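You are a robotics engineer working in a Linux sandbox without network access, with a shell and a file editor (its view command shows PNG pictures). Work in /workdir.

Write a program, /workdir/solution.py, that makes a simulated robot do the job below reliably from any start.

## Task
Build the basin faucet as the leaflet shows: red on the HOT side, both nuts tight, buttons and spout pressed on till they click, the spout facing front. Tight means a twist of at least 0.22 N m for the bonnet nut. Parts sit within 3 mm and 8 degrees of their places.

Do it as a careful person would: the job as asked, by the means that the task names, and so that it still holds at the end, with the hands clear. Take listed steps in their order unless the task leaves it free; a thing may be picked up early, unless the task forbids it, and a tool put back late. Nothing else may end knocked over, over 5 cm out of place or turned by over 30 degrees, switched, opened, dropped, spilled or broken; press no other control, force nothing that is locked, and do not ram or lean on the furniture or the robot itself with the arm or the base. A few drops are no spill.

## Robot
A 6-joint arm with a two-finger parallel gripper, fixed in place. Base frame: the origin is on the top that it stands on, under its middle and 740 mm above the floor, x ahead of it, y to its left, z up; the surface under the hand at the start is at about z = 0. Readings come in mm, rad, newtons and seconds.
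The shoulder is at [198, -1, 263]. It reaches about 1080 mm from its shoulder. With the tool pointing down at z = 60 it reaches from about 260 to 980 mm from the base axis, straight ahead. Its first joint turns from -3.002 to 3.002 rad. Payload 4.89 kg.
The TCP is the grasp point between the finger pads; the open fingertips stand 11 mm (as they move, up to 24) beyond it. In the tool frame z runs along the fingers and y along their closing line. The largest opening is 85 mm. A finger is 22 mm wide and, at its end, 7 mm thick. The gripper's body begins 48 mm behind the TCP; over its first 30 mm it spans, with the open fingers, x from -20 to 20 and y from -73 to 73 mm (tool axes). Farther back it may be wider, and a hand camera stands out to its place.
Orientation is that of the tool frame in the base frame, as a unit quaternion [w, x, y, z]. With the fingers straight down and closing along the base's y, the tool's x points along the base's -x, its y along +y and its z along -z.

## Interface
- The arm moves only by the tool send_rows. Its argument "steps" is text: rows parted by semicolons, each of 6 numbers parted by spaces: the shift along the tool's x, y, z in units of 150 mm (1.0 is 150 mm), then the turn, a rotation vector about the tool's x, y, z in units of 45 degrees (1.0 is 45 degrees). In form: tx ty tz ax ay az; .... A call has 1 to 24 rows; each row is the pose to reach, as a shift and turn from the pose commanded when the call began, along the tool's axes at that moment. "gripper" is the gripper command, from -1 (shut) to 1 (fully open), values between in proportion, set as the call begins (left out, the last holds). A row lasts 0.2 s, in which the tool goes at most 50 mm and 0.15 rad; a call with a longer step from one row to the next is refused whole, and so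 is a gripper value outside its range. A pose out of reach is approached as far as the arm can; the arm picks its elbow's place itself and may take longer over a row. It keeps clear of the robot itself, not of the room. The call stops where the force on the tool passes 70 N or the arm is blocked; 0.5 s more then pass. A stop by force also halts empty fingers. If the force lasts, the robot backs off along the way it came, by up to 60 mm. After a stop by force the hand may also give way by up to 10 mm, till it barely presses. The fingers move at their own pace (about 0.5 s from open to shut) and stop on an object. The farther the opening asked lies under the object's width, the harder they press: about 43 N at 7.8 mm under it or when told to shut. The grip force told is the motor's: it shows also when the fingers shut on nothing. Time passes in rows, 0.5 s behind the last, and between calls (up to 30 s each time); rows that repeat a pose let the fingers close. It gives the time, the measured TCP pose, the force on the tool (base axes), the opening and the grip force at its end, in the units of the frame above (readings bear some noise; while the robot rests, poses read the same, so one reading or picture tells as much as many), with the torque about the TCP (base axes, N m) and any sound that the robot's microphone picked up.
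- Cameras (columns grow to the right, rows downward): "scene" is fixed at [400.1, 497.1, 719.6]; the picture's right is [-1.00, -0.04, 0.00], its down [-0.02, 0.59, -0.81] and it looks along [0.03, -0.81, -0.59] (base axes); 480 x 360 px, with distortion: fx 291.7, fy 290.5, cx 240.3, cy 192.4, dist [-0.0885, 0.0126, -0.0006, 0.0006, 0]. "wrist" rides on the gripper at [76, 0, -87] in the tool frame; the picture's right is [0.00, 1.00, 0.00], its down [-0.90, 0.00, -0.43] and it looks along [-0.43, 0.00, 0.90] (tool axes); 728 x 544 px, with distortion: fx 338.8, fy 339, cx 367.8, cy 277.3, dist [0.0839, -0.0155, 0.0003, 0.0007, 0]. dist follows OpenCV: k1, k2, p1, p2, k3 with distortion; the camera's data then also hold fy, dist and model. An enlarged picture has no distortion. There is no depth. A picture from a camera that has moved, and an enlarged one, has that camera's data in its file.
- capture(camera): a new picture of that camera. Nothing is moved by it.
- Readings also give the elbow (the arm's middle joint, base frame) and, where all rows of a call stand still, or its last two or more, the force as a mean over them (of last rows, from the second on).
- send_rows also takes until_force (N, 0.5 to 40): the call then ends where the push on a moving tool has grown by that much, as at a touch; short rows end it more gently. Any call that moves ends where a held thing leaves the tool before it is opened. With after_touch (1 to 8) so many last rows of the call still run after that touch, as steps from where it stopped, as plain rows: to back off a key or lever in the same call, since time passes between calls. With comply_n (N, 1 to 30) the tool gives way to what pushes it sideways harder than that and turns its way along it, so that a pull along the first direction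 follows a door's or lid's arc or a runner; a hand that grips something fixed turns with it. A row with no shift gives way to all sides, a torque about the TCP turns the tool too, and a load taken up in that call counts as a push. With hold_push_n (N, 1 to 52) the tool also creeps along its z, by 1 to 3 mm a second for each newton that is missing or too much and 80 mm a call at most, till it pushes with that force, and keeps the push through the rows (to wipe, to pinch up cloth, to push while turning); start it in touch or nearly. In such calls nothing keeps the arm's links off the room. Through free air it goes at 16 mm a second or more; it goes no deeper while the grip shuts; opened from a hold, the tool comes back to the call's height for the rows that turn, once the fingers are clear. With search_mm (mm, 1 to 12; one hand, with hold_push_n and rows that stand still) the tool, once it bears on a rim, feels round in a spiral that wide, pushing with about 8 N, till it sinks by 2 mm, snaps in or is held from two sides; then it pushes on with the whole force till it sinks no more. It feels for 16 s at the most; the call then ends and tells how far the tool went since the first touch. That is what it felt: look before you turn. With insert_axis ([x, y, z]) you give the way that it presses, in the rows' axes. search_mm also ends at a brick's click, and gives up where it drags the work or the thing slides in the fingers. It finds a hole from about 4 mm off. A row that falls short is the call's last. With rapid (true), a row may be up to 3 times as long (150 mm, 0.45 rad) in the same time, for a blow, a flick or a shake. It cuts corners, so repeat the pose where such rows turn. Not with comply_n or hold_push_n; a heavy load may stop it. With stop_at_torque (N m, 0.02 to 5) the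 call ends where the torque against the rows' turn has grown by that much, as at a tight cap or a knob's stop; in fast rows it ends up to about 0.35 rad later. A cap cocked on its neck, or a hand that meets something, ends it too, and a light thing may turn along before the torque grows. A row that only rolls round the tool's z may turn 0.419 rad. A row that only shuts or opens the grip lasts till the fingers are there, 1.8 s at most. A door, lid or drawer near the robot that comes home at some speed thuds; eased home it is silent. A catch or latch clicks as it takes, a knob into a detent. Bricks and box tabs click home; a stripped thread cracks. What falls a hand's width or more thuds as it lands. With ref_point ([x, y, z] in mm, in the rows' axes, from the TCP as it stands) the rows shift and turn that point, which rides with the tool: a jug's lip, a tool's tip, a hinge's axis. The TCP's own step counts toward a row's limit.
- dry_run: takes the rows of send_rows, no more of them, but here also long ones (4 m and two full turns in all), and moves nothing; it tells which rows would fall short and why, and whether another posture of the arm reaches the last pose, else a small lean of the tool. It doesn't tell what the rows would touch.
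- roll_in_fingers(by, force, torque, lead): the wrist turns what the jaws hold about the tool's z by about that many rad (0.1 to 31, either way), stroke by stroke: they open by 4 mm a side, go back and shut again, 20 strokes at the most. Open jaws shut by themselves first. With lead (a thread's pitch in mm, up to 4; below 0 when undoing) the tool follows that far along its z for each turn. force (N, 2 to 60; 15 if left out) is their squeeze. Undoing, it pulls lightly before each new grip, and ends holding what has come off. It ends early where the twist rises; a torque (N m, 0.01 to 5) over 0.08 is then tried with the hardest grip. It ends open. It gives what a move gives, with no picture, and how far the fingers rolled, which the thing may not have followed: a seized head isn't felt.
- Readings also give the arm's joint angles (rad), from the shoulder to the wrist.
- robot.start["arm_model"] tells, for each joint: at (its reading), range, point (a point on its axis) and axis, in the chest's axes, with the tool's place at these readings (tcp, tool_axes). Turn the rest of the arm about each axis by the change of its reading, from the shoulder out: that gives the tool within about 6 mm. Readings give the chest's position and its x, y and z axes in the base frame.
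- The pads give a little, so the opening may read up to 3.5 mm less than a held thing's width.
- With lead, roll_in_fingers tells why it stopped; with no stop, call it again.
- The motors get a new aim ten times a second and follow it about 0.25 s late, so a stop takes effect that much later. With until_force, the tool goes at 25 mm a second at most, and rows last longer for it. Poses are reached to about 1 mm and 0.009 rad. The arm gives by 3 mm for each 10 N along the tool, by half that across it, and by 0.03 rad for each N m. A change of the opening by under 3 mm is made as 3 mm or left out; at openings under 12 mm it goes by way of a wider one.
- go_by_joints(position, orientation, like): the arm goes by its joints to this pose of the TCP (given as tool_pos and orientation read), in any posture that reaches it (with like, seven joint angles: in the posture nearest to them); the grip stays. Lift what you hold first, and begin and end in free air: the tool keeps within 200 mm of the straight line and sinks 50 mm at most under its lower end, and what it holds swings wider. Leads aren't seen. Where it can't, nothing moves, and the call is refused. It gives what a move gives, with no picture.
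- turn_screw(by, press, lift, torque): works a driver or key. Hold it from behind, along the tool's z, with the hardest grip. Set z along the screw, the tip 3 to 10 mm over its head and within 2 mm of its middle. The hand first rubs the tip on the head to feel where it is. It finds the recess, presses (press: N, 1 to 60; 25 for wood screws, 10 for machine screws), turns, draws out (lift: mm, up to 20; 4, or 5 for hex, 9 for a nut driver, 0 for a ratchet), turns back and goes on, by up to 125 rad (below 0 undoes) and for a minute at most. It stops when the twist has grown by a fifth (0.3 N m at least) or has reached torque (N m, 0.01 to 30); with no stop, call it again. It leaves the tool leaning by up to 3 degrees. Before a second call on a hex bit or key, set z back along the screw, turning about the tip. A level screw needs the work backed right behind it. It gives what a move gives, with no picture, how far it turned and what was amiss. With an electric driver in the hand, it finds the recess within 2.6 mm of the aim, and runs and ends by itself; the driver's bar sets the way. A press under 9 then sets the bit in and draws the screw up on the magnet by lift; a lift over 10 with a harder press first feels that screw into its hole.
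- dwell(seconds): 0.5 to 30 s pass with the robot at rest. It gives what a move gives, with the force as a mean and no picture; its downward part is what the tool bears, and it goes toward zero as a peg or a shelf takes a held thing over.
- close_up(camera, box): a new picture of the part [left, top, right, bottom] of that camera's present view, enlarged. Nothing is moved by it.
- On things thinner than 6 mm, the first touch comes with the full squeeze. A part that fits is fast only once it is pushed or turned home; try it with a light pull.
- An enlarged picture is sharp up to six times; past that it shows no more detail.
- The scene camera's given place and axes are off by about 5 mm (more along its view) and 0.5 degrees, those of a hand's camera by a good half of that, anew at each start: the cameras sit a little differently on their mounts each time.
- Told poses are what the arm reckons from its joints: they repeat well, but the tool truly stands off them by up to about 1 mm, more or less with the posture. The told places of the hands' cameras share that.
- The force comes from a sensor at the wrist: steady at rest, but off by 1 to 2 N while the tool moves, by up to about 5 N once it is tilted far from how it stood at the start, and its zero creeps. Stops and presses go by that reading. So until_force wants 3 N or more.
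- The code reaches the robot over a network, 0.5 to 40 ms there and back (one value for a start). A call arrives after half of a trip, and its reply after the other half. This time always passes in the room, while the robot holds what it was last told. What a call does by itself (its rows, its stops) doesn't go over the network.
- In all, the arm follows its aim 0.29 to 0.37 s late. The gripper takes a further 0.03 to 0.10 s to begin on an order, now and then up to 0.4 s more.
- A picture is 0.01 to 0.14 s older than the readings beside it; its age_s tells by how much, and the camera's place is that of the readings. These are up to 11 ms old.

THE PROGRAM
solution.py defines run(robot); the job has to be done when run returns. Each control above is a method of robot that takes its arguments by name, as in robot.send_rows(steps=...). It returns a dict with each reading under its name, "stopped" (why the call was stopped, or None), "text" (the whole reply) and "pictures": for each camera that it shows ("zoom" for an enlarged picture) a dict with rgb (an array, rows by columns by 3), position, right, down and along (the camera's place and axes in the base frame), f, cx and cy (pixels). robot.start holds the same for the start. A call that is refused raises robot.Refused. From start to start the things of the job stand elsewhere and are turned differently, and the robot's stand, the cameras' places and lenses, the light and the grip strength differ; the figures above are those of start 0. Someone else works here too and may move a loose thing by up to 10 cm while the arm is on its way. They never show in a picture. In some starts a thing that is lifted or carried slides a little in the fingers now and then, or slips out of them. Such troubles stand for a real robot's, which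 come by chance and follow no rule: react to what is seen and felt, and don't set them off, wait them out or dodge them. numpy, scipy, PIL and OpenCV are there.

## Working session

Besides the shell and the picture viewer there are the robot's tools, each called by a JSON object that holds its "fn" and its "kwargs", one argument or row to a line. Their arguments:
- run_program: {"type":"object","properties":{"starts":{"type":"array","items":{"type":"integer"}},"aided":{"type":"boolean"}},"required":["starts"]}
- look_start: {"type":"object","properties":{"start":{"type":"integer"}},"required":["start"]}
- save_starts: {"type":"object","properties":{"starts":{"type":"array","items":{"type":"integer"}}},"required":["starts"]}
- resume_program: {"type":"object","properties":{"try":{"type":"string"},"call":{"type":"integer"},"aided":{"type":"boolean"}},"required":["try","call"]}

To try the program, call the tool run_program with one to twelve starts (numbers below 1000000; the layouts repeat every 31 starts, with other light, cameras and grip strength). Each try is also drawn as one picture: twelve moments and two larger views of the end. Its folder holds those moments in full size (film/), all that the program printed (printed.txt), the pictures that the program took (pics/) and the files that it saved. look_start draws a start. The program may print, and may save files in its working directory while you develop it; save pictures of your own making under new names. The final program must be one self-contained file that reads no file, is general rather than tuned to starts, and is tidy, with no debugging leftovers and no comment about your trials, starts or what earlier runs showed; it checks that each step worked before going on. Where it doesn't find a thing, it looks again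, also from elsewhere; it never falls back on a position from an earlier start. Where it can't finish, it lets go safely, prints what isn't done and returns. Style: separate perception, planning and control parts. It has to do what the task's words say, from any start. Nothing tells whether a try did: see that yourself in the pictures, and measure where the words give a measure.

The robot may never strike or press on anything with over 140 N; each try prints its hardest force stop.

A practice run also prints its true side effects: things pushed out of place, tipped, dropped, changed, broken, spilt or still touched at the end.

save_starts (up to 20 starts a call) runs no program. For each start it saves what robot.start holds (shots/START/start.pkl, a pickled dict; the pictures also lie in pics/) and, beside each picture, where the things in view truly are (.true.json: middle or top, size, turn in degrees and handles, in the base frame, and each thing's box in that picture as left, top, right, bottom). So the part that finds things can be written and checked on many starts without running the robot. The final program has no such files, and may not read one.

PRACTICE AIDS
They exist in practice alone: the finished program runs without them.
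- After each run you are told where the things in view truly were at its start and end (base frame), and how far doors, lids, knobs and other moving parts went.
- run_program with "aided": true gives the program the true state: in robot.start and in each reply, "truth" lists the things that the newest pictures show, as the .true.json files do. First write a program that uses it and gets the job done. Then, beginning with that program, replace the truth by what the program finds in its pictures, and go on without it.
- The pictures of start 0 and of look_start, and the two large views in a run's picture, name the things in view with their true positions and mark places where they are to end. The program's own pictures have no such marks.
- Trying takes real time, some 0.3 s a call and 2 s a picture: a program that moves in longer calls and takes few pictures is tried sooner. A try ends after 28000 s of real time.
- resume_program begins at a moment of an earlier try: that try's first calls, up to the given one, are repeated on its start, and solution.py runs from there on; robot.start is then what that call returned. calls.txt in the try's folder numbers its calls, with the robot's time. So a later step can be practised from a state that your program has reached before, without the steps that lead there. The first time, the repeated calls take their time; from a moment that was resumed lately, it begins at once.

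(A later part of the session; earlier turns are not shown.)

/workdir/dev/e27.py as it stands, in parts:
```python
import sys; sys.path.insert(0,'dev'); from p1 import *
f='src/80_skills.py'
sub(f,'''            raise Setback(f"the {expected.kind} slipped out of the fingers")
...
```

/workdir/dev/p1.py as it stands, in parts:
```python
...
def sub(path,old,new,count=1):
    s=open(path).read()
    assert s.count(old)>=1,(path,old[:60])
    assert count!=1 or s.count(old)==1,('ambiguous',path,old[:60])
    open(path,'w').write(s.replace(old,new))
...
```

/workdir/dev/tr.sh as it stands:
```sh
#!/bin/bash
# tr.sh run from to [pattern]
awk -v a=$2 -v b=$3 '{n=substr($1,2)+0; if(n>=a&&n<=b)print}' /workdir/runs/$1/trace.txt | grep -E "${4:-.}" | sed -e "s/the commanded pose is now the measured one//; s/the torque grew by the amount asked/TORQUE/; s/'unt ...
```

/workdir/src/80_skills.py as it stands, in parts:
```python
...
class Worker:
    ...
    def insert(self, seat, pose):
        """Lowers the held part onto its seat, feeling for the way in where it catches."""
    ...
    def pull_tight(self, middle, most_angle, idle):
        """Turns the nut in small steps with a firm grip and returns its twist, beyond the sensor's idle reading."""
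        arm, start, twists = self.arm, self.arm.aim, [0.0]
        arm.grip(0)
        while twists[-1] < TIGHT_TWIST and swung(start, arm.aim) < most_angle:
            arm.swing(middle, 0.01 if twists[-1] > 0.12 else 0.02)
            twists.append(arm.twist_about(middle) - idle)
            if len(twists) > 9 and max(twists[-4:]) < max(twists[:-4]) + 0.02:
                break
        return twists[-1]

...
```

```bash
cd /workdir; W=150 dev/tr.sh 051_start177 216 460 "pull_tight|stop_at|inspect" | cut -c1-140; W=150 dev/tr.sh 051_start177 425 458 | grep -v truth | cut -c1-120; W=200 dev/tr.sh 051_start177 100 132 "pull_tight|stop_at|inspect|send 2 " | cut -c1-140 | tail -22
```

```text
[221 362s] pull_tight [ 497.86 -259.7 69.26] 2.37 0.01 -> 0.03 
[226 368s] send 8 {'stop_at_torque': 0.15} [51.8 0.1 82.8] j6 -2.0 F [-0.4, -0.2, -0.7] Mz -0.02 w 34.8 g 16.6 stopped in row 3: TORQUE; 
[236 379s] pull_tight [ 497.86 -259.7 69.26] 2.34 0.02 -> -0.00 
[241 384s] send 8 {'stop_at_torque': 0.15} [51.8 0.1 83. ] j6 -2.079 F [-0.5, 0.1, -0.1] Mz -0.01 w 35.1 g 18.7 stopped in row 2: TORQUE; 
[251 395s] pull_tight [ 497.86 -259.7 69.26] 2.42 0.01 -> 0.03 
[256 401s] send 8 {'stop_at_torque': 0.15} [51.8 0. 83.3] j6 -2.049 F [-0.1, 0.5, -0.7] Mz -0.03 w 35.1 g 18.3 stopped in row 3: TORQUE; 
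[266 412s] pull_tight [ 497.86 -259.7 69.26] 2.39 0.00 -> 0.05 
[271 417s] send 8 {'stop_at_torque': 0.15} [51.8 0. 83.4] j6 -2.087 F [-0.4, 0.6, -0.9] Mz -0.03 w 35.1 g 18.9 stopped in row 2: TORQUE; 
[281 428s] pull_tight [ 497.86 -259.7 69.26] 2.43 -0.00 -> 0.03 
[286 434s] send 8 {'stop_at_torque': 0.15} [51.8 0. 82.6] j6 -2.025 F [-0.3, 0.1, 0.0] Mz -0.03 w 34.8 g 16.5 stopped in row 3: TORQUE; 
[296 444s] pull_tight [ 497.86 -259.7 69.26] 2.37 0.01 -> -0.04 
[301 450s] send 8 {'stop_at_torque': 0.15} [51.8 0. 82.8] j6 -2.107 F [-0.1, 0.2, -0.7] Mz -0.01 w 35.6 g 17.4 stopped in row 2: TORQUE; 
[311 461s] pull_tight [ 497.86 -259.7 69.26] 2.45 -0.00 -> 0.02 
[316 467s] send 8 {'stop_at_torque': 0.15} [51.8 0. 83. ] j6 -2.07 F [-0.6, 0.2, -0.3] Mz 0.01 w 34.8 g 17.6 stopped in row 2: TORQUE; 
[326 477s] pull_tight [ 497.86 -259.7 69.26] 2.41 -0.00 -> 0.04 
[331 483s] send 8 {'stop_at_torque': 0.15} [51.8 0.1 83.1] j6 -2.026 F [-0.8, 0.1, 0.2] Mz -0.02 w 34.8 g 16.3 stopped in row 3: TORQUE; 
[341 494s] pull_tight [ 497.86 -259.7 69.26] 2.37 -0.00 -> 0.04 
[346 499s] send 8 {'stop_at_torque': 0.15} [51.8 0.1 83.2] j6 -2.051 F [-0.2, 0.0, -0.3] Mz -0.03 w 35.1 g 18.3 stopped in row 3: TORQUE; 
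[356 510s] pull_tight [ 497.86 -259.7 69.26] 2.39 -0.00 -> 0.03 
[361 516s] send 8 {'stop_at_torque': 0.15} [51.8 0.1 82.7] j6 -2.065 F [-0.3, 0.2, -0.8] Mz -0.02 w 35.1 g 18.2 stopped in row 3: TORQUE; 
[371 527s] pull_tight [ 497.86 -259.7 69.26] 2.41 0.01 -> 0.02 
[376 532s] send 8 {'stop_at_torque': 0.15} [52. -0.1 83.5] j6 -2.056 F [0.2, 0.1, -0.3] Mz -0.03 w 35.1 g 18.5 stopped in row 3: TORQUE; 
[386 543s] pull_tight [ 497.86 -259.7 69.26] 2.40 -0.01 -> 0.03 
[391 549s] send 8 {'stop_at_torque': 0.15} [52. -0.1 83.6] j6 -2.04 F [-0.6, 0.1, 0.1] Mz -0.02 w 34.8 g 17.1 stopped in row 3: TORQUE; 
[401 560s] pull_tight [ 497.86 -259.7 69.26] 2.39 -0.00 -> 0.02 
[406 565s] send 8 {'stop_at_torque': 0.15} [51.9 -0.2 82.7] j6 -2.056 F [-0.1, 0.0, -0.2] Mz -0.01 w 35.1 g 17.9 stopped in row 3: TORQUE; 
[418 578s] pull_tight [ 497.86 -259.7 69.26] 2.40 0.01 -> 0.04 
[423 584s] send 8 {'stop_at_torque': 0.15} [51.9 -0.3 82.8] j6 -2.131 F [0.1, 0.5, 0.0] Mz -0.01 w 35.6 g 18.4 stopped in row 2: TORQUE; 
[433 595s] pull_tight [ 497.86 -259.7 69.26] 2.48 -0.00 -> 0.03 
[438 600s] send 8 {'stop_at_torque': 0.15} [51.9 -0.1 82.9] j6 -2.068 F [-0.2, 0.1, -0.5] Mz 0.01 w 34.8 g 19.2 stopped in row 2: TORQUE; 
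[448 611s] pull_tight [ 497.86 -259.7 69.26] 2.41 -0.00 -> 0.04 
[453 617s] send 8 {'stop_at_torque': 0.15} [51.9 -0.1 83. ] j6 -1.665 F [-0.3, 0.5, -0.5] Mz -0.02 w 35.1 g 18.0 stopped in row 3: TORQUE; 
[455 619s] pull_tight [ 497.86 -259.7 69.26] 2.01 -0.01 -> 0.39 
[458 621s] inspect nut on the COLD side -> nut@[52. 0.1 57.7] lean0.1 q0.63 
[425 586s] send 2 [51.9 -0.3 82.9] j6 -2.124 F [0.2, 0.2, -0.2] Mz 0.03 w 35.6 g 40.4 
[426 587s] send 2 [51.9 -0.3 82.9] j6 -2.105 F [0.2, 0.3, 0.0] Mz 0.04 w 35.6 g 39.8 
[427 588s] send 2 [51.9 -0.3 82.9] j6 -2.084 F [-0.7, 0.3, -0.2] Mz 0.04 w 35.6 g 40.6 
[428 589s] send 2 [51.9 -0.3 82.9] j6 -2.063 F [0.3, -0.3, -0.9] Mz 0.02 w 35.6 g 40.3 
[429 590s] send 2 [51.9 -0.3 82.9] j6 -2.047 F [-0.8, 0.5, 0.2] Mz 0.02 w 35.6 g 40.6 
[430 591s] send 2 [51.8 -0.3 82.9] j6 -2.021 F [-0.3, 0.9, -0.8] Mz 0.04 w 35.6 g 40.0 
[431 592s] send 2 [51.8 -0.3 82.9] j6 -2.004 F [0.0, 0.4, -0.4] Mz 0.03 w 35.6 g 40.2 
[432 594s] send 2 [51.8 -0.3 82.9] j6 -1.983 F [0.3, -0.1, -0.9] Mz 0.03 w 35.6 g 40.2 
[433 595s] send 2 [51.8 -0.3 82.9] j6 -1.965 F [0.2, 0.1, -0.8] Mz 0.03 w 35.6 g 40.2 
[433 595s] pull_tight [ 497.86 -259.7 69.26] 2.48 -0.00 -> 0.03 
[434 596s] send 1 {g: 0.11} [51.8 -0.3 82.9] j6 -1.965 F [-0.1, 0.1, -1.0] Mz -0.01 w 46.8 g 0.0 
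[435 597s] send 2 [51.8 -0.3 82.8] j6 -2.199 F [0.1, 0.4, -0.8] Mz 0.01 w 46.8 g 0.0 
[436 598s] send 2 [51.9 -0.3 82.8] j6 -2.197 F [0.1, 0.3, -0.7] Mz 0.0 w 46.8 g 0.1 
[437 599s] send 1 {g: -0.22} [51.8 -0.3 82.9] j6 -2.197 F [0.3, 0.1, -0.6] Mz 0.02 w 35.6 g 20.3 
[438 600s] send 8 {'stop_at_torque': 0.15} [51.9 -0.1 82.9] j6 -2.068 F [-0.2, 0.1, -0.5] Mz 0.01 w 34.8 g 19.2 stopped 
[439 601s] send 1 {g: -1.0} [51.9 -0.1 83. ] j6 -2.105 F [-0.7, 0.5, -0.4] Mz 0.04 w 34.8 g 40.4 
[440 602s] send 2 [51.9 -0.1 82.9] j6 -2.087 F [0.1, 0.5, -0.8] Mz 0.04 w 34.8 g 40.5 
[441 603s] send 2 [51.9 -0.1 82.9] j6 -2.066 F [-0.7, -0.1, -0.6] Mz -0.02 w 34.8 g 40.2 
[442 604s] send 2 [51.9 -0.1 82.9] j6 -2.046 F [-0.2, 0.8, -0.6] Mz 0.03 w 34.8 g 40.4 
[443 605s] send 2 [51.9 -0.1 82.9] j6 -2.028 F [-0.6, 0.0, -0.8] Mz -0.02 w 34.8 g 39.9 
[444 606s] send 2 [51.9 -0.1 82.9] j6 -2.004 F [-1.0, 0.5, -0.2] Mz 0.0 w 34.8 g 40.6 
[445 608s] send 2 [51.9 -0.1 82.9] j6 -1.986 F [-0.2, 0.7, -0.1] Mz 0.04 w 34.8 g 40.9 
[446 609s] send 2 [51.9 -0.1 82.9] j6 -1.969 F [-0.5, 0.5, -0.5] Mz -0.02 w 34.8 g 40.3 
[447 610s] send 2 [51.9 -0.1 82.9] j6 -1.941 F [-1.1, 0.3, -0.3] Mz 0.0 w 34.8 g 41.0 
[448 611s] send 2 [51.9 0. 82.9] j6 -1.925 F [0.3, 0.8, -1.1] Mz 0.04 w 34.8 g 40.7 
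[448 611s] pull_tight [ 497.86 -259.7 69.26] 2.41 -0.00 -> 0.04 
[449 612s] send 1 {g: 0.11} [51.9 -0.1 82.9] j6 -1.923 F [-0.4, 0.2, -1.2] Mz 0.0 w 47.3 g 0.1 
[450 613s] send 2 [52. 0. 82.8] j6 -2.196 F [-0.3, 0.4, -0.9] Mz 0.01 w 47.3 g 0.1 
[451 614s] send 2 [52. 0. 82.8] j6 -2.196 F [-0.3, 0.3, -0.8] Mz -0.01 w 47.3 g 0.1 
[452 615s] send 1 {g: -0.22} [51.9 0. 83.1] j6 -2.196 F [-0.1, 0.5, -0.6] Mz 0.01 w 35.9 g 20.0 
[453 617s] send 8 {'stop_at_torque': 0.15} [51.9 -0.1 83. ] j6 -1.665 F [-0.3, 0.5, -0.5] Mz -0.02 w 35.1 g 18.0 stopped
[454 618s] send 1 {g: -1.0} [51.9 -0.1 83.1] j6 -1.672 F [-0.3, 0.2, 0.1] Mz 0.19 w 35.1 g 40.0 
[455 619s] send 2 [51.9 -0.1 83. ] j6 -1.658 F [-1.2, 0.7, -0.9] Mz 0.38 w 35.1 g 40.0 
[455 619s] pull_tight [ 497.86 -259.7 69.26] 2.01 -0.01 -> 0.39 
[456 620s] send 1 {g: 0.11} [51.9 -0.1 83. ] j6 -1.649 F [-0.4, 0.7, -1.0] Mz -0.01 w 47.3 g 0.0 
[458 621s] part_on_axis -> nut@[52. 0.1 57.7] lean0.1 q0.63 
[458 621s] inspect nut on the COLD side -> nut@[52. 0.1 57.7] lean0.1 q0.63 
[458 621s] build_in nut on the COLD side -> None (5.1s)
[101 187s] send 2 [-53. -0.3 84.6] j6 -0.67 F [0.0, 0.4, -0.5] Mz 0.0 w 47.3 g 0.2 
[103 190s] send 8 {'stop_at_torque': 0.15} [-51.3 0.3 84.2] j6 1.672 F [-8.0, -0.5, 0.5] Mz 0.04 w 34.8 g 20.3 
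[106 195s] send 2 [-53.1 -0.1 84.3] j6 -0.672 F [-0.3, 0.2, -0.6] Mz 0.0 w 47.3 g 0.0 
[108 199s] send 8 {'stop_at_torque': 0.15} [-51.3 0.5 83.7] j6 1.672 F [-7.6, -0.7, 0.6] Mz 0.05 w 35.9 g 20.3 
[111 204s] send 2 [-53. -0.1 83.6] j6 -0.674 F [-0.3, 0.3, -0.6] Mz -0.01 w 47.3 g 0.1 
[113 207s] send 8 {'stop_at_torque': 0.15} [-51.5 0.6 83.2] j6 1.674 F [-7.5, -0.9, 0.6] Mz 0.04 w 34.8 g 20.3 
[116 212s] send 2 [-52.4 0.3 83.1] j6 -0.674 F [-0.2, 0.4, -0.7] Mz 0.0 w 47.3 g 0.2 
[118 216s] send 8 {'stop_at_torque': 0.15} [-51.8 -0.1 82.4] j6 1.669 F [-4.4, 0.8, -0.3] Mz 0.08 w 35.9 g 20.5 
[121 221s] send 2 [-52.8 0.2 82.2] j6 -0.668 F [-0.4, 0.5, -0.6] Mz 0.0 w 47.3 g 0.1 
[123 223s] send 8 {'stop_at_torque': 0.15} [-52.9 -0.2 82.2] j6 -0.593 F [-0.2, 1.5, -0.7] Mz -0.29 w 34.8 g 17.2 stopped in row 2: TORQUE; 
[125 225s] send 2 [-52.9 -0.2 82.3] j6 -0.592 F [-0.5, 0.6, -0.3] Mz 0.16 w 34.8 g 39.1 
[126 226s] send 2 [-52.9 -0.2 82.3] j6 -0.579 F [-0.4, 0.4, -0.2] Mz 0.24 w 34.8 g 39.1 
[127 227s] send 2 [-52.9 -0.2 82.3] j6 -0.576 F [-0.7, 0.5, 0.2] Mz 0.23 w 34.8 g 39.1 
[128 228s] send 2 [-53. -0.2 82.3] j6 -0.565 F [-0.2, 0.1, -0.6] Mz 0.26 w 34.8 g 39.4 
[129 230s] send 2 [-53. -0.2 82.3] j6 -0.557 F [-0.3, 0.3, -0.6] Mz 0.34 w 34.8 g 38.8 
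[129 230s] pull_tight [ 602.01 -260.14 68.74] 2.47 0.00 -> 0.34 
[132 232s] inspect nut on the HOT side -> nut@[-52. -0.3 58.1] lean0.1 q0.62 
```

```bash
cd /workdir; cat src/70_arm.py; cat runs/051_start177/printed.txt; tail -5 runs/051_start177/calls.txt
```

```text
# =====================================================================================================================
# Control: the arm, the gripper and the hand camera
# =====================================================================================================================

AIM_STEP, AIM_TURN = 1.0, 0.009
GIVE = np.array([0.15, 0.15, 0.3])  # mm for each N, along the tool's axes
USUAL_TABLE_COLOUR = np.array([-0.13, -0.26, 4.9])


class Arm:
    """Moves the tool and keeps the latest readings. Rows count from the commanded pose, which the arm follows in
    steps of a millimetre and half a degree, so that pose is tracked beside the measured one."""

    def __init__(self, robot):
        self.robot = robot
        self.kinematics = Kinematics(robot.start)
        self.offset, self.sounds = np.zeros(3), []
        self.note(robot.start)
        self.aim = self.pose

    def note(self, reply):
        w, x, y, z = reply["orientation"]
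        self.pose = rigid(reply["tool_pos"] + self.offset, Rotation.from_quat([x, y, z, w]).as_rotvec())
        self.opening, self.stopped = reply["width"], reply["stopped"]
        self.force, self.moment = np.array(reply["wrist_force"]), np.array(reply["moment"])
        self.listen(reply)

    def listen(self, reply):
        self.sounds += [line for line in reply["text"].splitlines() if line.startswith("heard")]

    def heard(self, *words):
        return any(word in sound for word in words for sound in self.sounds)

    def adopt_offset(self, offset):
        self.offset, self.pose, self.aim = offset, shifted(self.pose, offset), shifted(self.aim, offset)

    def as_text(self, poses):
        rows, turn = [], np.zeros(3)
        for step in (inverse(self.aim) @ pose for pose in poses):
            turn = min((turn_of(step) + laps * 2 * np.pi * unit(turn_of(step)) for laps in (0, -1, 1)),
                       key=lambda option: np.linalg.norm(option - turn))
            rows.append(" ".join(f"{value:.6f}" for value in (*step[:3, 3] / 150, *turn / (np.pi / 4))))
        return "; ".join(rows)

    def rows(self, poses, opening=None, **options):
        """One call through these poses."""
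        if opening is not None:
            options["gripper"] = float(np.clip(2 * opening / MOST_OPENING - 1, -1, 1))
        reply = self.robot.send_rows(steps=self.as_text(poses), **options)
        self.note(reply)
        if "on the row's line" in reply["text"]:
            self.aim = min(paced([self.aim, *poses], 0.2, 0.002), key=lambda pose: separation(pose, self.pose))
        elif self.stopped:
            self.aim = self.pose
        elif "hold_push_n" in options:
            self.aim = self.pose @ rigid(-GIVE * (self.force @ self.pose[:3, :3]))
        else:
            self.aim = poses[-1]
        if np.linalg.norm(self.force) < 4:
            self.stopped = self.stopped or ("fell short" if separation(self.aim, self.pose) > 8 else None)
            self.correct_aim()

    def correct_aim(self):
        shift, turn = self.pose[:3, 3] - self.aim[:3, 3], turn_of(self.pose @ inverse(self.aim))
        shift -= np.clip(shift, -0.7 * AIM_STEP, 0.7 * AIM_STEP)
        turn -= np.clip(turn, -0.7 * AIM_TURN, 0.7 * AIM_TURN)
        self.aim = rigid(self.aim[:3, 3] + shift, turn) @ shifted(self.aim, -self.aim[:3, 3])

    def follow(self, poses, opening=None, **options):
        """Goes through the poses and comes to rest; tells whether nothing stopped it."""
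        poses = [*poses, poses[-1]]
        for first in range(0, len(poses), 24):
            self.rows(poses[first:first + 24], opening, **options)
            if self.stopped:
                return False
        return True

    def line(self, end, step=35.0, **options):
        return self.follow(paced([self.aim, end], step, 0.12), **options)

    def shift(self, by, step=35.0, **options):
        return self.line(shifted(self.aim, by), step, **options)

    def swing(self, point, angle, **options):
        """Turns the tool clockwise round the vertical through a point."""
        straight = self.aim[2, 2] < -0.9995
        axis = self.aim if straight else frame(X, -Z, point)
        angles = np.linspace(0, angle, 1 + max(1, int(np.ceil(abs(angle) / (0.35 if straight else 0.14)))))[1:]
        return self.follow([axis @ rigid(turn=step * Z) @ inverse(axis) @ self.aim for step in angles], **options)

    def push(self, poses, force, **options):
        """Goes through the poses while pushing straight down."""
        self.rows(poses, hold_push_n=force, insert_axis=[float(share) for share in -self.aim[2, :3]], **options)

    def twist_about(self, point):
        """The torque on the tool about the vertical through a point."""
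        return float(self.moment[2] + np.cross(self.pose[:3, 3] - point, self.force)[2] / 1000)

    def grip(self, opening):
        self.rows([self.aim], opening)
        return self.opening

    def pinch(self, opening):
        """Closes on something soft to about this opening, which the fingers only hit from near by."""
        asked = opening
        for _ in range(4):
            self.grip(opening + 6)
            miss = self.grip(asked) - opening
            if abs(miss) < 0.7:
                break
            asked -= 0.7 * np.clip(miss, -1.5, 1.5)
        return self.opening

    def can_follow(self, poses):
        chosen = np.unique(np.linspace(0, len(poses) - 1, 24).round().astype(int))
        return not self.robot.dry_run(steps=self.as_text([poses[index] for index in chosen])).get("would fall short")


class Camera:
    """Takes pictures with the hand camera, corrected for the way it truly sits on its mount."""

    def __init__(self, robot, arm):
        self.robot, self.arm, self.mount = robot, arm, np.eye(4)
        self.scene, self.lens = (View.of(robot.start["pictures"][name]) for name in ("scene", "wrist"))
        self.scene.learn_table_colour(USUAL_TABLE_COLOUR)
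        self.table_colour = self.scene.table_colour
        self.on_tool = inverse(arm.pose) @ self.lens.pose

    def _view(self, reply, name):
        self.arm.listen(reply)
        view = View.of(reply["pictures"][name])
        view.pose = view.pose @ self.mount
        view.learn_table_colour(self.table_colour)
        return view

    def wide(self):
        view = self._view(self.robot.capture(camera="wrist"), "wrist")
        self.table_colour = view.table_colour
        self.mask_fingers(view, 2)
        return view

    def zoom(self, point, radius):
        """A close view of so many mm round a point."""
        lens = replace(self.lens, pose=self.arm.pose @ self.on_tool)
        size = np.array(lens.rgb.shape[1::-1])
        half = np.minimum(max(1.1 * radius * lens.scale_at(point), 45) * size / size[1], size / 2)
        middle = np.clip(lens.project(point), half, size - half)
        box = [float(edge) for edge in (*(middle - half), *(middle + half))]
        view = self._view(self.robot.close_up(camera="wrist", box=box), "zoom")
        self.mask_fingers(view, 0.5)
        return view

    def mask_fingers(self, view, margin):
        for box in hand_boxes(round(self.arm.opening))[:FINGER_BOXES]:
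            view.cover(carry(self.arm.pose, box_corners(box)), margin)


The faucet is built.
697 1026.9 s close_up
698 1032.1 s send_rows
699 1032.1 s close_up
700 1034.6 s send_rows
701 1036.5 s send_rows
```

```bash
cd /workdir; for d in runs/04[69]_* runs/05[01]_*; do echo -n "$(basename $d): "; grep "pull_tight" $d/trace.txt | sed 's/.*-> //' | awk '{printf "%s ",$1}'; echo; done
```

```text
046_start150: 0.02 0.04 0.38 0.31 
046_start151: 0.03 0.04 0.03 0.06 0.41 0.02 0.42 
046_start152: 0.37 0.39 
046_start153: 0.30 0.31 
046_start154: 0.39 0.36 
046_start155: 0.32 0.36 
046_start156: 0.34 0.37 
046_start157: 0.43 0.03 0.32 
046_start158: 0.34 0.39 
046_start159: 0.05 0.03 -0.00 0.34 0.37 
046_start160: 0.02 0.43 0.51 
046_start161: 0.01 -0.00 0.07 -0.05 0.04 0.41 0.33 
049_start162: 0.04 0.04 -0.04 0.01 0.05 0.30 0.03 0.41 
049_start163: 0.46 0.36 
049_start164: 0.02 0.38 0.31 
049_start165: 0.40 0.01 0.03 0.03 0.02 0.02 0.03 0.05 0.02 0.01 0.02 0.39 
049_start166: 0.45 0.09 0.02 0.57 
049_start167: 0.05 0.46 0.31 
049_start168: 0.04 0.06 0.35 0.37 
049_start169: 0.35 0.03 0.07 0.02 0.07 0.03 0.04 0.32 
049_start170: 0.35 0.37 
049_start171: 0.40 0.41 
049_start172: 0.05 0.05 0.25 0.34 -0.03 -0.02 0.05 0.13 0.00 0.32 
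049_start173: 0.01 -0.06 0.23 0.40 0.32 
050_start152: 0.37 0.33 
050_start165: 0.37 0.37 
050_start167: 0.47 0.34 
050_start168: 0.35 0.35 
050_start169: 0.39 0.35 
050_start174: 0.37 0.01 0.08 0.03 0.04 0.35 
051_start175: 0.44 0.40 
051_start176: -0.00 0.07 0.30 0.36 
051_start177: 0.34 0.03 0.03 -0.00 0.03 0.05 0.03 -0.04 0.02 0.04 0.04 0.03 0.02 0.03 0.02 0.04 0.03 0.04 0.39 
051_start178: 0.05 0.02 0.02 0.04 0.04 0.02 0.01 0.05 0.35 0.37 
051_start179: 0.31 0.33 
051_start180: 0.39 0.31 
051_start181: 0.37 0.30 
051_start182: 0.32 0.33 
051_start183: 0.43 0.32 
051_start184: 0.33 0.31 
051_start185: 0.37 0.44 
051_start186: 0.31 0.35 
```

```bash
cd /workdir; cat > dev/e29.py <<'E'
import sys; sys.path.insert(0,'dev'); from p1 import *
sub('src/80_skills.py','''        """Turns the nut in small steps with a firm grip and returns its twist, beyond the sensor's idle reading."""
''','''        """Turns the nut in small steps with a firm grip and returns its twist, beyond the sensor's idle reading. It
        gives up where the fingers slip, or where the nut runs freely for longer than a stop can have undone it."""
''')
sub('src/80_skills.py','''            if len(twists) > 9 and max(twists[-4:]) < max(twists[:-4]) + 0.02:
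''','''            if len(twists) > (9 if twists[-1] > 0.12 else 25) and max(twists[-4:]) < max(twists[:-4]) + 0.02:
''')
E
cat dev/p1.py | head -20; python3 dev/e29.py; dev/mk.sh dev/dbg.py; grep -n "def pull_tight" -A12 solution.py
```

```text
import re
def sub(path,old,new,count=1):
    s=open(path).read()
    assert s.count(old)>=1,(path,old[:60])
    assert count!=1 or s.count(old)==1,('ambiguous',path,old[:60])
    open(path,'w').write(s.replace(old,new))
def between(path,start,end,new):
    s=open(path).read(); i=s.index(start); j=s.index(end,i) if end else len(s)
    open(path,'w').write(s[:i]+new+s[j:])
2408:    def pull_tight(self, middle, most_angle, idle):
2409-        """Turns the nut in small steps with a firm grip and returns its twist, beyond the sensor's idle reading. It
2410-        gives up where the fingers slip, or where the nut runs freely for longer than a stop can have undone it."""
2411-        arm, start, twists = self.arm, self.arm.aim, [0.0]
2412-        arm.grip(0)
2413-        while twists[-1] < TIGHT_TWIST and swung(start, arm.aim) < most_angle:
2414-            arm.swing(middle, 0.01 if twists[-1] > 0.12 else 0.02)
2415-            twists.append(arm.twist_about(middle) - idle)
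2416-            if len(twists) > (9 if twists[-1] > 0.12 else 25) and max(twists[-4:]) < max(twists[:-4]) + 0.02:
2417-                break
2418-        return twists[-1]
2419-
2420-    def skew(self, handle):
```

{"fn": "run_program", "kwargs": {
  "starts": [187,188,189,190,191,192,193,194,195,196,197,198],
  "aided": true
}}

```text
start 187: the program ran to its end; ended at 801 s after 488 calls; force stops 0; side effects: none; picture: runs/052_start187/film.png
truly, at the start (base frame, mm): valve cartridge middle [580.0, -123.0, 37.0], turned 59.0 degrees; trim cover middle [428.0, -368.0, 17.0], turned 88.0 degrees; cross handle middle [264.0, -181.0, 9.0], turned -160.0 degrees; valve cartridge middle [822.0, -244.0, 37.0], turned 150.0 degrees; trim cover middle [423.0, -123.0, 17.0], turned 161.0 degrees; cross handle middle [510.0, -348.0, 9.0], turned 17.0 degrees; spout seal middle [920.0, -327.0, 5.0], turned 37.0 degrees; lift rod middle [652.0, -330.0, 63.0], turned 174.0 degrees; bonnet nut middle [636.0, -64.0, 7.0], turned 99.0 degrees; index button middle [129.0, -346.0, 8.0], turned 134.0 degrees; bonnet nut middle [797.0, -106.0, 7.0], turned -108.0 degrees; index button middle [234.0, -251.0, 8.0], turned -43.0 degrees; swan spout middle [594.0, -366.0, 98.0], turned -6.0 degrees
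truly, at the end (base frame, mm): trim cover middle [448.0, -209.0, 67.0], turned 102.0 degrees; cross handle middle [448.0, -210.0, 93.0], turned -90.0 degrees; trim cover middle [552.0, -210.0, 67.0], turned 118.0 degrees; cross handle middle [552.0, -210.0, 93.0], turned 0.0 degrees; spout seal middle [500.0, -204.0, 55.0], turned -16.0 degrees; lift rod middle [498.0, -228.0, 87.0], turned 124.0 degrees; index button middle [552.0, -210.0, 110.0], turned -174.0 degrees; index button middle [448.0, -210.0, 110.0], turned -13.0 degrees; swan spout middle [500.0, -165.0, 137.0], turned 180.0 degrees; valve rack middle [677.0, -332.0, 22.0], turned 174.0 degrees; leaflet middle [520.0, -548.0, 133.0], turned 178.0 degrees
The faucet is built.

start 188: the program ran to its end; ended at 764 s after 453 calls; force stops 0; side effects: none; picture: runs/052_start188/film.png
truly, at the start (base frame, mm): valve cartridge middle [807.0, -462.0, 37.0], turned 107.0 degrees; trim cover middle [413.0, -365.0, 17.0], turned -43.0 degrees; cross handle middle [483.0, -117.0, 9.0], turned 107.0 degrees; valve cartridge middle [889.0, -398.0, 37.0], turned -178.0 degrees; trim cover middle [581.0, -381.0, 17.0], turned 95.0 degrees; cross handle middle [203.0, -339.0, 9.0], turned 174.0 degrees; spout seal middle [701.0, -391.0, 5.0], turned -141.0 degrees; lift rod middle [814.0, -340.0, 63.0], turned 180.0 degrees; bonnet nut middle [692.0, -139.0, 7.0], turned 178.0 degrees; index button middle [325.0, -324.0, 8.0], turned 162.0 degrees; bonnet nut middle [785.0, -265.0, 7.0], turned -166.0 degrees; index button middle [262.0, -293.0, 8.0], turned 175.0 degrees; swan spout middle [760.0, -382.0, 98.0], turned 0.0 degrees
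truly, at the end (base frame, mm): trim cover middle [602.0, -260.0, 67.0], turned -28.0 degrees; cross handle middle [602.0, -260.0, 93.0], turned 90.0 degrees; trim cover middle [498.0, -260.0, 67.0], turned 109.0 degrees; cross handle middle [498.0, -261.0, 93.0], turned -180.0 degrees; spout seal middle [550.0, -254.0, 55.0], turned -148.0 degrees; lift rod middle [552.0, -278.0, 87.0], turned 135.0 degrees; index button middle [602.0, -260.0, 110.0], turned -168.0 degrees; index button middle [499.0, -260.0, 110.0], turned -155.0 degrees; swan spout middle [550.0, -215.0, 137.0], turned 180.0 degrees; leaflet middle [485.0, -592.0, 133.0], turned -176.0 degrees
The faucet is built.

start 189: the program ran to its end; ended at 817 s after 490 calls; force stops 0; side effects: none; picture: runs/052_start189/film.png
truly, at the start (base frame, mm): valve cartridge middle [595.0, -137.0, 37.0], turned 138.0 degrees; trim cover middle [530.0, -130.0, 17.0], turned 30.0 degrees; cross handle middle [600.0, -398.0, 9.0], turned -136.0 degrees; valve cartridge middle [728.0, -453.0, 37.0], turned 103.0 degrees; trim cover middle [247.0, -182.0, 17.0], turned 175.0 degrees; cross handle middle [293.0, -494.0, 9.0], turned 128.0 degrees; spout seal middle [880.0, -124.0, 5.0], turned 122.0 degrees; lift rod middle [786.0, -302.0, 63.0], turned -179.0 degrees; bonnet nut middle [708.0, -199.0, 7.0], turned -150.0 degrees; index button middle [412.0, -352.0, 8.0], turned -49.0 degrees; bonnet nut middle [715.0, -107.0, 7.0], turned 158.0 degrees; index button middle [460.0, -436.0, 8.0], turned -42.0 degrees; swan spout middle [733.0, -345.0, 98.0], turned 1.0 degrees
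truly, at the end (base frame, mm): trim cover middle [602.0, -260.0, 67.0], turned 15.0 degrees; cross handle middle [602.0, -260.0, 93.0], turned -90.0 degrees; trim cover middle [498.0, -260.0, 67.0], turned -123.0 degrees; cross handle middle [498.0, -260.0, 93.0], turned -180.0 degrees; spout seal middle [550.0, -254.0, 55.0], turned 121.0 degrees; lift rod middle [552.0, -278.0, 87.0], turned 121.0 degrees; index button middle [602.0, -259.0, 110.0], turned -3.0 degrees; index button middle [498.0, -260.0, 110.0], turned -27.0 degrees; swan spout middle [550.0, -215.0, 137.0], turned 180.0 degrees; leaflet middle [566.0, -599.0, 133.0], turned -176.0 degrees
The faucet is built.

start 190: the program ran to its end; ended at 751 s after 445 calls; force stops 0; side effects: none; picture: runs/052_start190/film.png
truly, at the start (base frame, mm): valve cartridge middle [601.0, -350.0, 37.0], turned 47.0 degrees; trim cover middle [513.0, -423.0, 17.0], turned 150.0 degrees; cross handle middle [398.0, -419.0, 9.0], turned 87.0 degrees; valve cartridge middle [603.0, -106.0, 37.0], turned -141.0 degrees; trim cover middle [469.0, -334.0, 17.0], turned 37.0 degrees; cross handle middle [195.0, -240.0, 9.0], turned -84.0 degrees; spout seal middle [847.0, -213.0, 5.0], turned -27.0 degrees; lift rod middle [781.0, -336.0, 63.0], turned 179.0 degrees; bonnet nut middle [760.0, -219.0, 7.0], turned 28.0 degrees; index button middle [208.0, -442.0, 8.0], turned 130.0 degrees; bonnet nut middle [793.0, -103.0, 7.0], turned -2.0 degrees; index button middle [388.0, -282.0, 8.0], turned -8.0 degrees; swan spout middle [726.0, -376.0, 98.0], turned -2.0 degrees; leaflet middle [576.0, -596.0, 133.0], turned 178.0 degrees
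truly, at the end (base frame, mm): trim cover middle [498.0, -260.0, 67.0], turned 180.0 degrees; cross handle middle [602.0, -260.0, 93.0], turned 90.0 degrees; trim cover middle [602.0, -260.0, 67.0], turned 51.0 degrees; cross handle middle [498.0, -260.0, 93.0], turned -90.0 degrees; spout seal middle [550.0, -254.0, 55.0], turned -92.0 degrees; lift rod middle [548.0, -279.0, 87.0], turned -60.0 degrees; index button middle [602.0, -260.0, 110.0], turned 176.0 degrees; index button middle [498.0, -260.0, 110.0], turned -8.0 degrees; swan spout middle [550.0, -215.0, 137.0], turned -180.0 degrees; leaflet middle [576.0, -596.0, 133.0], turned 178.0 degrees
The faucet is built.

start 191: the program ran to its end; ended at 788 s after 459 calls; force stops 0; side effects: none; picture: runs/052_start191/film.png
truly, at the start (base frame, mm): valve cartridge middle [376.0, -353.0, 37.0], turned 149.0 degrees; trim cover middle [223.0, -347.0, 17.0], turned 77.0 degrees; cross handle middle [374.0, -155.0, 9.0], turned 150.0 degrees; valve cartridge middle [939.0, -183.0, 37.0], turned 109.0 degrees; trim cover middle [112.0, -462.0, 17.0], turned -9.0 degrees; cross handle middle [260.0, -566.0, 9.0], turned 80.0 degrees; spout seal middle [610.0, -283.0, 5.0], turned 67.0 degrees; lift rod middle [643.0, -357.0, 63.0], turned 169.0 degrees; bonnet nut middle [656.0, -217.0, 7.0], turned 16.0 degrees; bonnet nut middle [761.0, -220.0, 7.0], turned -169.0 degrees; swan spout middle [583.0, -389.0, 98.0], turned -11.0 degrees; valve rack middle [669.0, -362.0, 22.0], turned 169.0 degrees
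truly, at the end (base frame, mm): trim cover middle [502.0, -260.0, 67.0], turned 107.0 degrees; cross handle middle [398.0, -260.0, 93.0], turned -179.0 degrees; trim cover middle [398.0, -261.0, 67.0], turned 21.0 degrees; cross handle middle [502.0, -260.0, 93.0], turned 90.0 degrees; lift rod middle [452.0, -279.0, 87.0], turned 120.0 degrees; index button middle [502.0, -260.0, 110.0], turned -161.0 degrees; index button middle [398.0, -260.0, 110.0], turned -12.0 degrees; swan spout middle [447.0, -215.0, 137.0], turned -175.0 degrees; leaflet middle [542.0, -589.0, 133.0], turned -178.0 degrees
nut on the COLD side: the nut is no longer where it was
The faucet is built.

start 192: the program ran to its end; ended at 725 s after 447 calls; force stops 0; side effects: none; picture: runs/052_start192/film.png
truly, at the start (base frame, mm): valve cartridge middle [879.0, -313.0, 37.0], turned 8.0 degrees; trim cover middle [549.0, -356.0, 17.0], turned -63.0 degrees; cross handle middle [366.0, -309.0, 9.0], turned 147.0 degrees; valve cartridge middle [725.0, -243.0, 37.0], turned -13.0 degrees; trim cover middle [345.0, -222.0, 17.0], turned 179.0 degrees; cross handle middle [194.0, -387.0, 9.0], turned 42.0 degrees; spout seal middle [979.0, -258.0, 5.0], turned 162.0 degrees; lift rod middle [690.0, -350.0, 63.0], turned -157.0 degrees; bonnet nut middle [653.0, -155.0, 7.0], turned -155.0 degrees; index button middle [326.0, -376.0, 8.0], turned -176.0 degrees; bonnet nut middle [821.0, -237.0, 7.0], turned 100.0 degrees; index button middle [387.0, -380.0, 8.0], turned 88.0 degrees; swan spout middle [656.0, -410.0, 98.0], turned 23.0 degrees
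truly, at the end (base frame, mm): trim cover middle [601.0, -260.0, 67.0], turned -63.0 degrees; cross handle middle [601.0, -260.0, 93.0], turned -180.0 degrees; trim cover middle [498.0, -260.0, 67.0], turned 178.0 degrees; cross handle middle [498.0, -260.0, 93.0], turned 90.0 degrees; spout seal middle [550.0, -254.0, 55.0], turned 54.0 degrees; lift rod middle [548.0, -278.0, 87.0], turned -149.0 degrees; index button middle [602.0, -260.0, 110.0], turned -147.0 degrees; index button middle [498.0, -260.0, 110.0], turned 102.0 degrees; swan spout middle [550.0, -215.0, 137.0], turned -180.0 degrees; valve rack middle [714.0, -340.0, 22.0], turned -157.0 degrees; leaflet middle [622.0, -598.0, 133.0], turned 177.0 degrees
The faucet is built.

start 193: the program ran to its end; ended at 694 s after 424 calls; force stops 0; side effects: none; picture: runs/052_start193/film.png
truly, at the start (base frame, mm): valve cartridge middle [813.0, -169.0, 37.0], turned -164.0 degrees; trim cover middle [518.0, -86.0, 17.0], turned 45.0 degrees; cross handle middle [253.0, -316.0, 9.0], turned -171.0 degrees; valve cartridge middle [835.0, -439.0, 37.0], turned -3.0 degrees; trim cover middle [343.0, -266.0, 17.0], turned 129.0 degrees; cross handle middle [278.0, -141.0, 9.0], turned -83.0 degrees; spout seal middle [881.0, 14.0, 5.0], turned 174.0 degrees; lift rod middle [725.0, -292.0, 63.0], turned 156.0 degrees; bonnet nut middle [689.0, -26.0, 7.0], turned -7.0 degrees; bonnet nut middle [731.0, -109.0, 7.0], turned -131.0 degrees; index button middle [478.0, -250.0, 8.0], turned -161.0 degrees; swan spout middle [659.0, -308.0, 98.0], turned -24.0 degrees
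truly, at the end (base frame, mm): trim cover middle [602.0, -160.0, 67.0], turned 75.0 degrees; cross handle middle [603.0, -160.0, 93.0], turned -90.0 degrees; trim cover middle [499.0, -161.0, 67.0], turned 158.0 degrees; cross handle middle [499.0, -160.0, 93.0], turned 0.0 degrees; spout seal middle [550.0, -154.0, 55.0], turned -179.0 degrees; lift rod middle [548.0, -178.0, 87.0], turned -46.0 degrees; index button middle [603.0, -160.0, 110.0], turned 136.0 degrees; index button middle [498.0, -160.0, 110.0], turned -132.0 degrees; swan spout middle [550.0, -115.0, 137.0], turned 180.0 degrees; leaflet middle [526.0, -504.0, 133.0], turned 179.0 degrees; valve rack middle [748.0, -302.0, 22.0], turned 156.0 degrees
The faucet is built.

start 194: the program ran to its end; ended at 824 s after 480 calls; force stops 0; side effects: none; picture: runs/052_start194/film.png
truly, at the start (base frame, mm): valve cartridge middle [766.0, -272.0, 37.0], turned 109.0 degrees; trim cover middle [493.0, -368.0, 17.0], turned -147.0 degrees; cross handle middle [270.0, -317.0, 9.0], turned 70.0 degrees; valve cartridge middle [686.0, -245.0, 37.0], turned 114.0 degrees; trim cover middle [283.0, -150.0, 17.0], turned 168.0 degrees; cross handle middle [120.0, -355.0, 9.0], turned -165.0 degrees; spout seal middle [951.0, -238.0, 5.0], turned 52.0 degrees; lift rod middle [714.0, -340.0, 63.0], turned 180.0 degrees; bonnet nut middle [557.0, -96.0, 7.0], turned -153.0 degrees; index button middle [183.0, -327.0, 8.0], turned 169.0 degrees; bonnet nut middle [621.0, -113.0, 7.0], turned -159.0 degrees; index button middle [373.0, -432.0, 8.0], turned 64.0 degrees; swan spout middle [660.0, -382.0, 98.0], turned 0.0 degrees; leaflet middle [534.0, -591.0, 133.0],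 turned -179.0 degrees
truly, at the end (base frame, mm): trim cover middle [502.0, -260.0, 67.0], turned 180.0 degrees; cross handle middle [502.0, -260.0, 93.0], turned 180.0 degrees; trim cover middle [398.0, -260.0, 67.0], turned -163.0 degrees; cross handle middle [397.0, -260.0, 93.0], turned -90.0 degrees; lift rod middle [448.0, -279.0, 87.0], turned -45.0 degrees; index button middle [502.0, -260.0, 110.0], turned -131.0 degrees; index button middle [398.0, -260.0, 110.0], turned 94.0 degrees; swan spout middle [450.0, -215.0, 137.0], turned -180.0 degrees; leaflet middle [534.0, -591.0, 133.0], turned -179.0 degrees
cover on the HOT side: the cover stuck 4 mm above its seat
The faucet is built.

start 195: the program ran to its end; ended at 773 s after 466 calls; force stops 0; side effects: none; picture: runs/052_start195/film.png
truly, at the start (base frame, mm): valve cartridge middle [761.0, -66.0, 37.0], turned -137.0 degrees; trim cover middle [280.0, -342.0, 17.0], turned -18.0 degrees; cross handle middle [560.0, -439.0, 9.0], turned -152.0 degrees; valve cartridge middle [820.0, -133.0, 37.0], turned 100.0 degrees; trim cover middle [456.0, -368.0, 17.0], turned -22.0 degrees; cross handle middle [289.0, -451.0, 9.0], turned -175.0 degrees; spout seal middle [609.0, -130.0, 5.0], turned 43.0 degrees; lift rod middle [794.0, -372.0, 63.0], turned 163.0 degrees; bonnet nut middle [737.0, -242.0, 7.0], turned 177.0 degrees; index button middle [355.0, -273.0, 8.0], turned -98.0 degrees; bonnet nut middle [840.0, -202.0, 7.0], turned 173.0 degrees; index button middle [378.0, -416.0, 8.0], turned 158.0 degrees; swan spout middle [731.0, -396.0, 98.0], turned -17.0 degrees
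truly, at the end (base frame, mm): trim cover middle [602.0, -260.0, 67.0], turned 26.0 degrees; cross handle middle [602.0, -260.0, 93.0], turned -180.0 degrees; trim cover middle [497.0, -260.0, 67.0], turned -6.0 degrees; cross handle middle [498.0, -260.0, 93.0], turned 180.0 degrees; spout seal middle [550.0, -254.0, 55.0], turned -20.0 degrees; lift rod middle [552.0, -278.0, 87.0], turned 149.0 degrees; index button middle [602.0, -260.0, 110.0], turned -69.0 degrees; index button middle [498.0, -260.0, 110.0], turned 173.0 degrees; swan spout middle [550.0, -215.0, 137.0], turned -180.0 degrees; leaflet middle [582.0, -607.0, 133.0], turned -179.0 degrees
The faucet is built.

start 196: the program ran to its end; ended at 760 s after 462 calls; force stops 0; side effects: none; picture: runs/052_start196/film.png
truly, at the start (base frame, mm): valve cartridge middle [871.0, -124.0, 37.0], turned 95.0 degrees; trim cover middle [507.0, -422.0, 17.0], turned 76.0 degrees; cross handle middle [116.0, -282.0, 9.0], turned -60.0 degrees; valve cartridge middle [756.0, -91.0, 37.0], turned -156.0 degrees; trim cover middle [252.0, -297.0, 17.0], turned 20.0 degrees; cross handle middle [360.0, -232.0, 9.0], turned -8.0 degrees; spout seal middle [916.0, -510.0, 5.0], turned -126.0 degrees; lift rod middle [766.0, -326.0, 63.0], turned 166.0 degrees; bonnet nut middle [655.0, -131.0, 7.0], turned -148.0 degrees; index button middle [192.0, -269.0, 8.0], turned 71.0 degrees; bonnet nut middle [832.0, -210.0, 7.0], turned 177.0 degrees; index button middle [421.0, -410.0, 8.0], turned -128.0 degrees; swan spout middle [704.0, -353.0, 98.0], turned -14.0 degrees; valve rack middle [792.0, -332.0, 22.0], turned 166.0 degrees
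truly, at the end (base frame, mm): trim cover middle [498.0, -260.0, 67.0], turned 90.0 degrees; cross handle middle [498.0, -260.0, 93.0], turned 0.0 degrees; trim cover middle [602.0, -260.0, 67.0], turned 64.0 degrees; cross handle middle [602.0, -260.0, 93.0], turned 0.0 degrees; spout seal middle [550.0, -254.0, 55.0], turned -110.0 degrees; lift rod middle [552.0, -278.0, 87.0], turned 136.0 degrees; index button middle [602.0, -260.0, 110.0], turned 117.0 degrees; index button middle [498.0, -260.0, 110.0], turned -113.0 degrees; swan spout middle [550.0, -215.0, 137.0], turned 180.0 degrees; leaflet middle [441.0, -604.0, 133.0], turned 178.0 degrees
The faucet is built.

start 197: the program ran to its end; ended at 724 s after 439 calls; force stops 0; side effects: none; picture: runs/052_start197/film.png
truly, at the start (base frame, mm): valve cartridge middle [886.0, -199.0, 37.0], turned -108.0 degrees; trim cover middle [638.0, -140.0, 17.0], turned 114.0 degrees; cross handle middle [489.0, -171.0, 9.0], turned 81.0 degrees; valve cartridge middle [686.0, -332.0, 37.0], turned 161.0 degrees; trim cover middle [594.0, -398.0, 17.0], turned 66.0 degrees; cross handle middle [384.0, -147.0, 9.0], turned -44.0 degrees; spout seal middle [740.0, -268.0, 5.0], turned -31.0 degrees; bonnet nut middle [724.0, -196.0, 7.0], turned 174.0 degrees; bonnet nut middle [803.0, -242.0, 7.0], turned 139.0 degrees; swan spout middle [791.0, -374.0, 98.0], turned -7.0 degrees
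truly, at the end (base frame, mm): trim cover middle [498.0, -260.0, 67.0], turned 98.0 degrees; cross handle middle [601.0, -260.0, 93.0], turned 89.0 degrees; trim cover middle [602.0, -260.0, 67.0], turned 51.0 degrees; cross handle middle [498.0, -260.0, 93.0], turned -90.0 degrees; spout seal middle [550.0, -254.0, 55.0], turned -18.0 degrees; lift rod middle [552.0, -278.0, 87.0], turned 166.0 degrees; index button middle [602.0, -260.0, 110.0], turned 135.0 degrees; index button middle [498.0, -260.0, 110.0], turned -16.0 degrees; swan spout middle [550.0, -215.0, 137.0], turned 179.0 degrees; leaflet middle [473.0, -611.0, 133.0], turned 180.0 degrees
The faucet is built.

start 198: the program ran to its end; ended at 771 s after 455 calls; force stops 0; side effects: none; picture: runs/052_start198/film.png
truly, at the start (base frame, mm): valve cartridge middle [449.0, 187.0, 37.0], turned 103.0 degrees; trim cover middle [850.0, -292.0, 17.0], turned -129.0 degrees; cross handle middle [746.0, -340.0, 9.0], turned 32.0 degrees; valve cartridge middle [652.0, -50.0, 37.0], turned 82.0 degrees; trim cover middle [694.0, -165.0, 17.0], turned 86.0 degrees; cross handle middle [833.0, -442.0, 9.0], turned -27.0 degrees; spout seal middle [458.0, -306.0, 5.0], turned 171.0 degrees; lift rod middle [410.0, 57.0, 63.0], turned -35.0 degrees; bonnet nut middle [402.0, -94.0, 7.0], turned -23.0 degrees; index button middle [726.0, -261.0, 8.0], turned 88.0 degrees; bonnet nut middle [270.0, -152.0, 7.0], turned -44.0 degrees; index button middle [797.0, -213.0, 8.0], turned -136.0 degrees; swan spout middle [478.0, 60.0, 98.0], turned 145.0 degrees
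truly, at the end (base frame, mm): trim cover middle [609.0, -242.0, 67.0], turned -145.0 degrees; cross handle middle [536.0, -168.0, 93.0], turned 45.0 degrees; trim cover middle [536.0, -168.0, 67.0], turned 73.0 degrees; cross handle middle [609.0, -242.0, 93.0], turned -45.0 degrees; spout seal middle [568.0, -209.0, 55.0], turned -169.0 degrees; lift rod middle [587.0, -194.0, 87.0], turned -179.0 degrees; index button middle [536.0, -168.0, 110.0], turned 73.0 degrees; index button middle [610.0, -242.0, 110.0], turned -136.0 degrees; swan spout middle [541.0, -236.0, 137.0], turned -45.0 degrees; leaflet middle [773.0, 72.0, 133.0], turned -48.0 degrees
The faucet is built.
```

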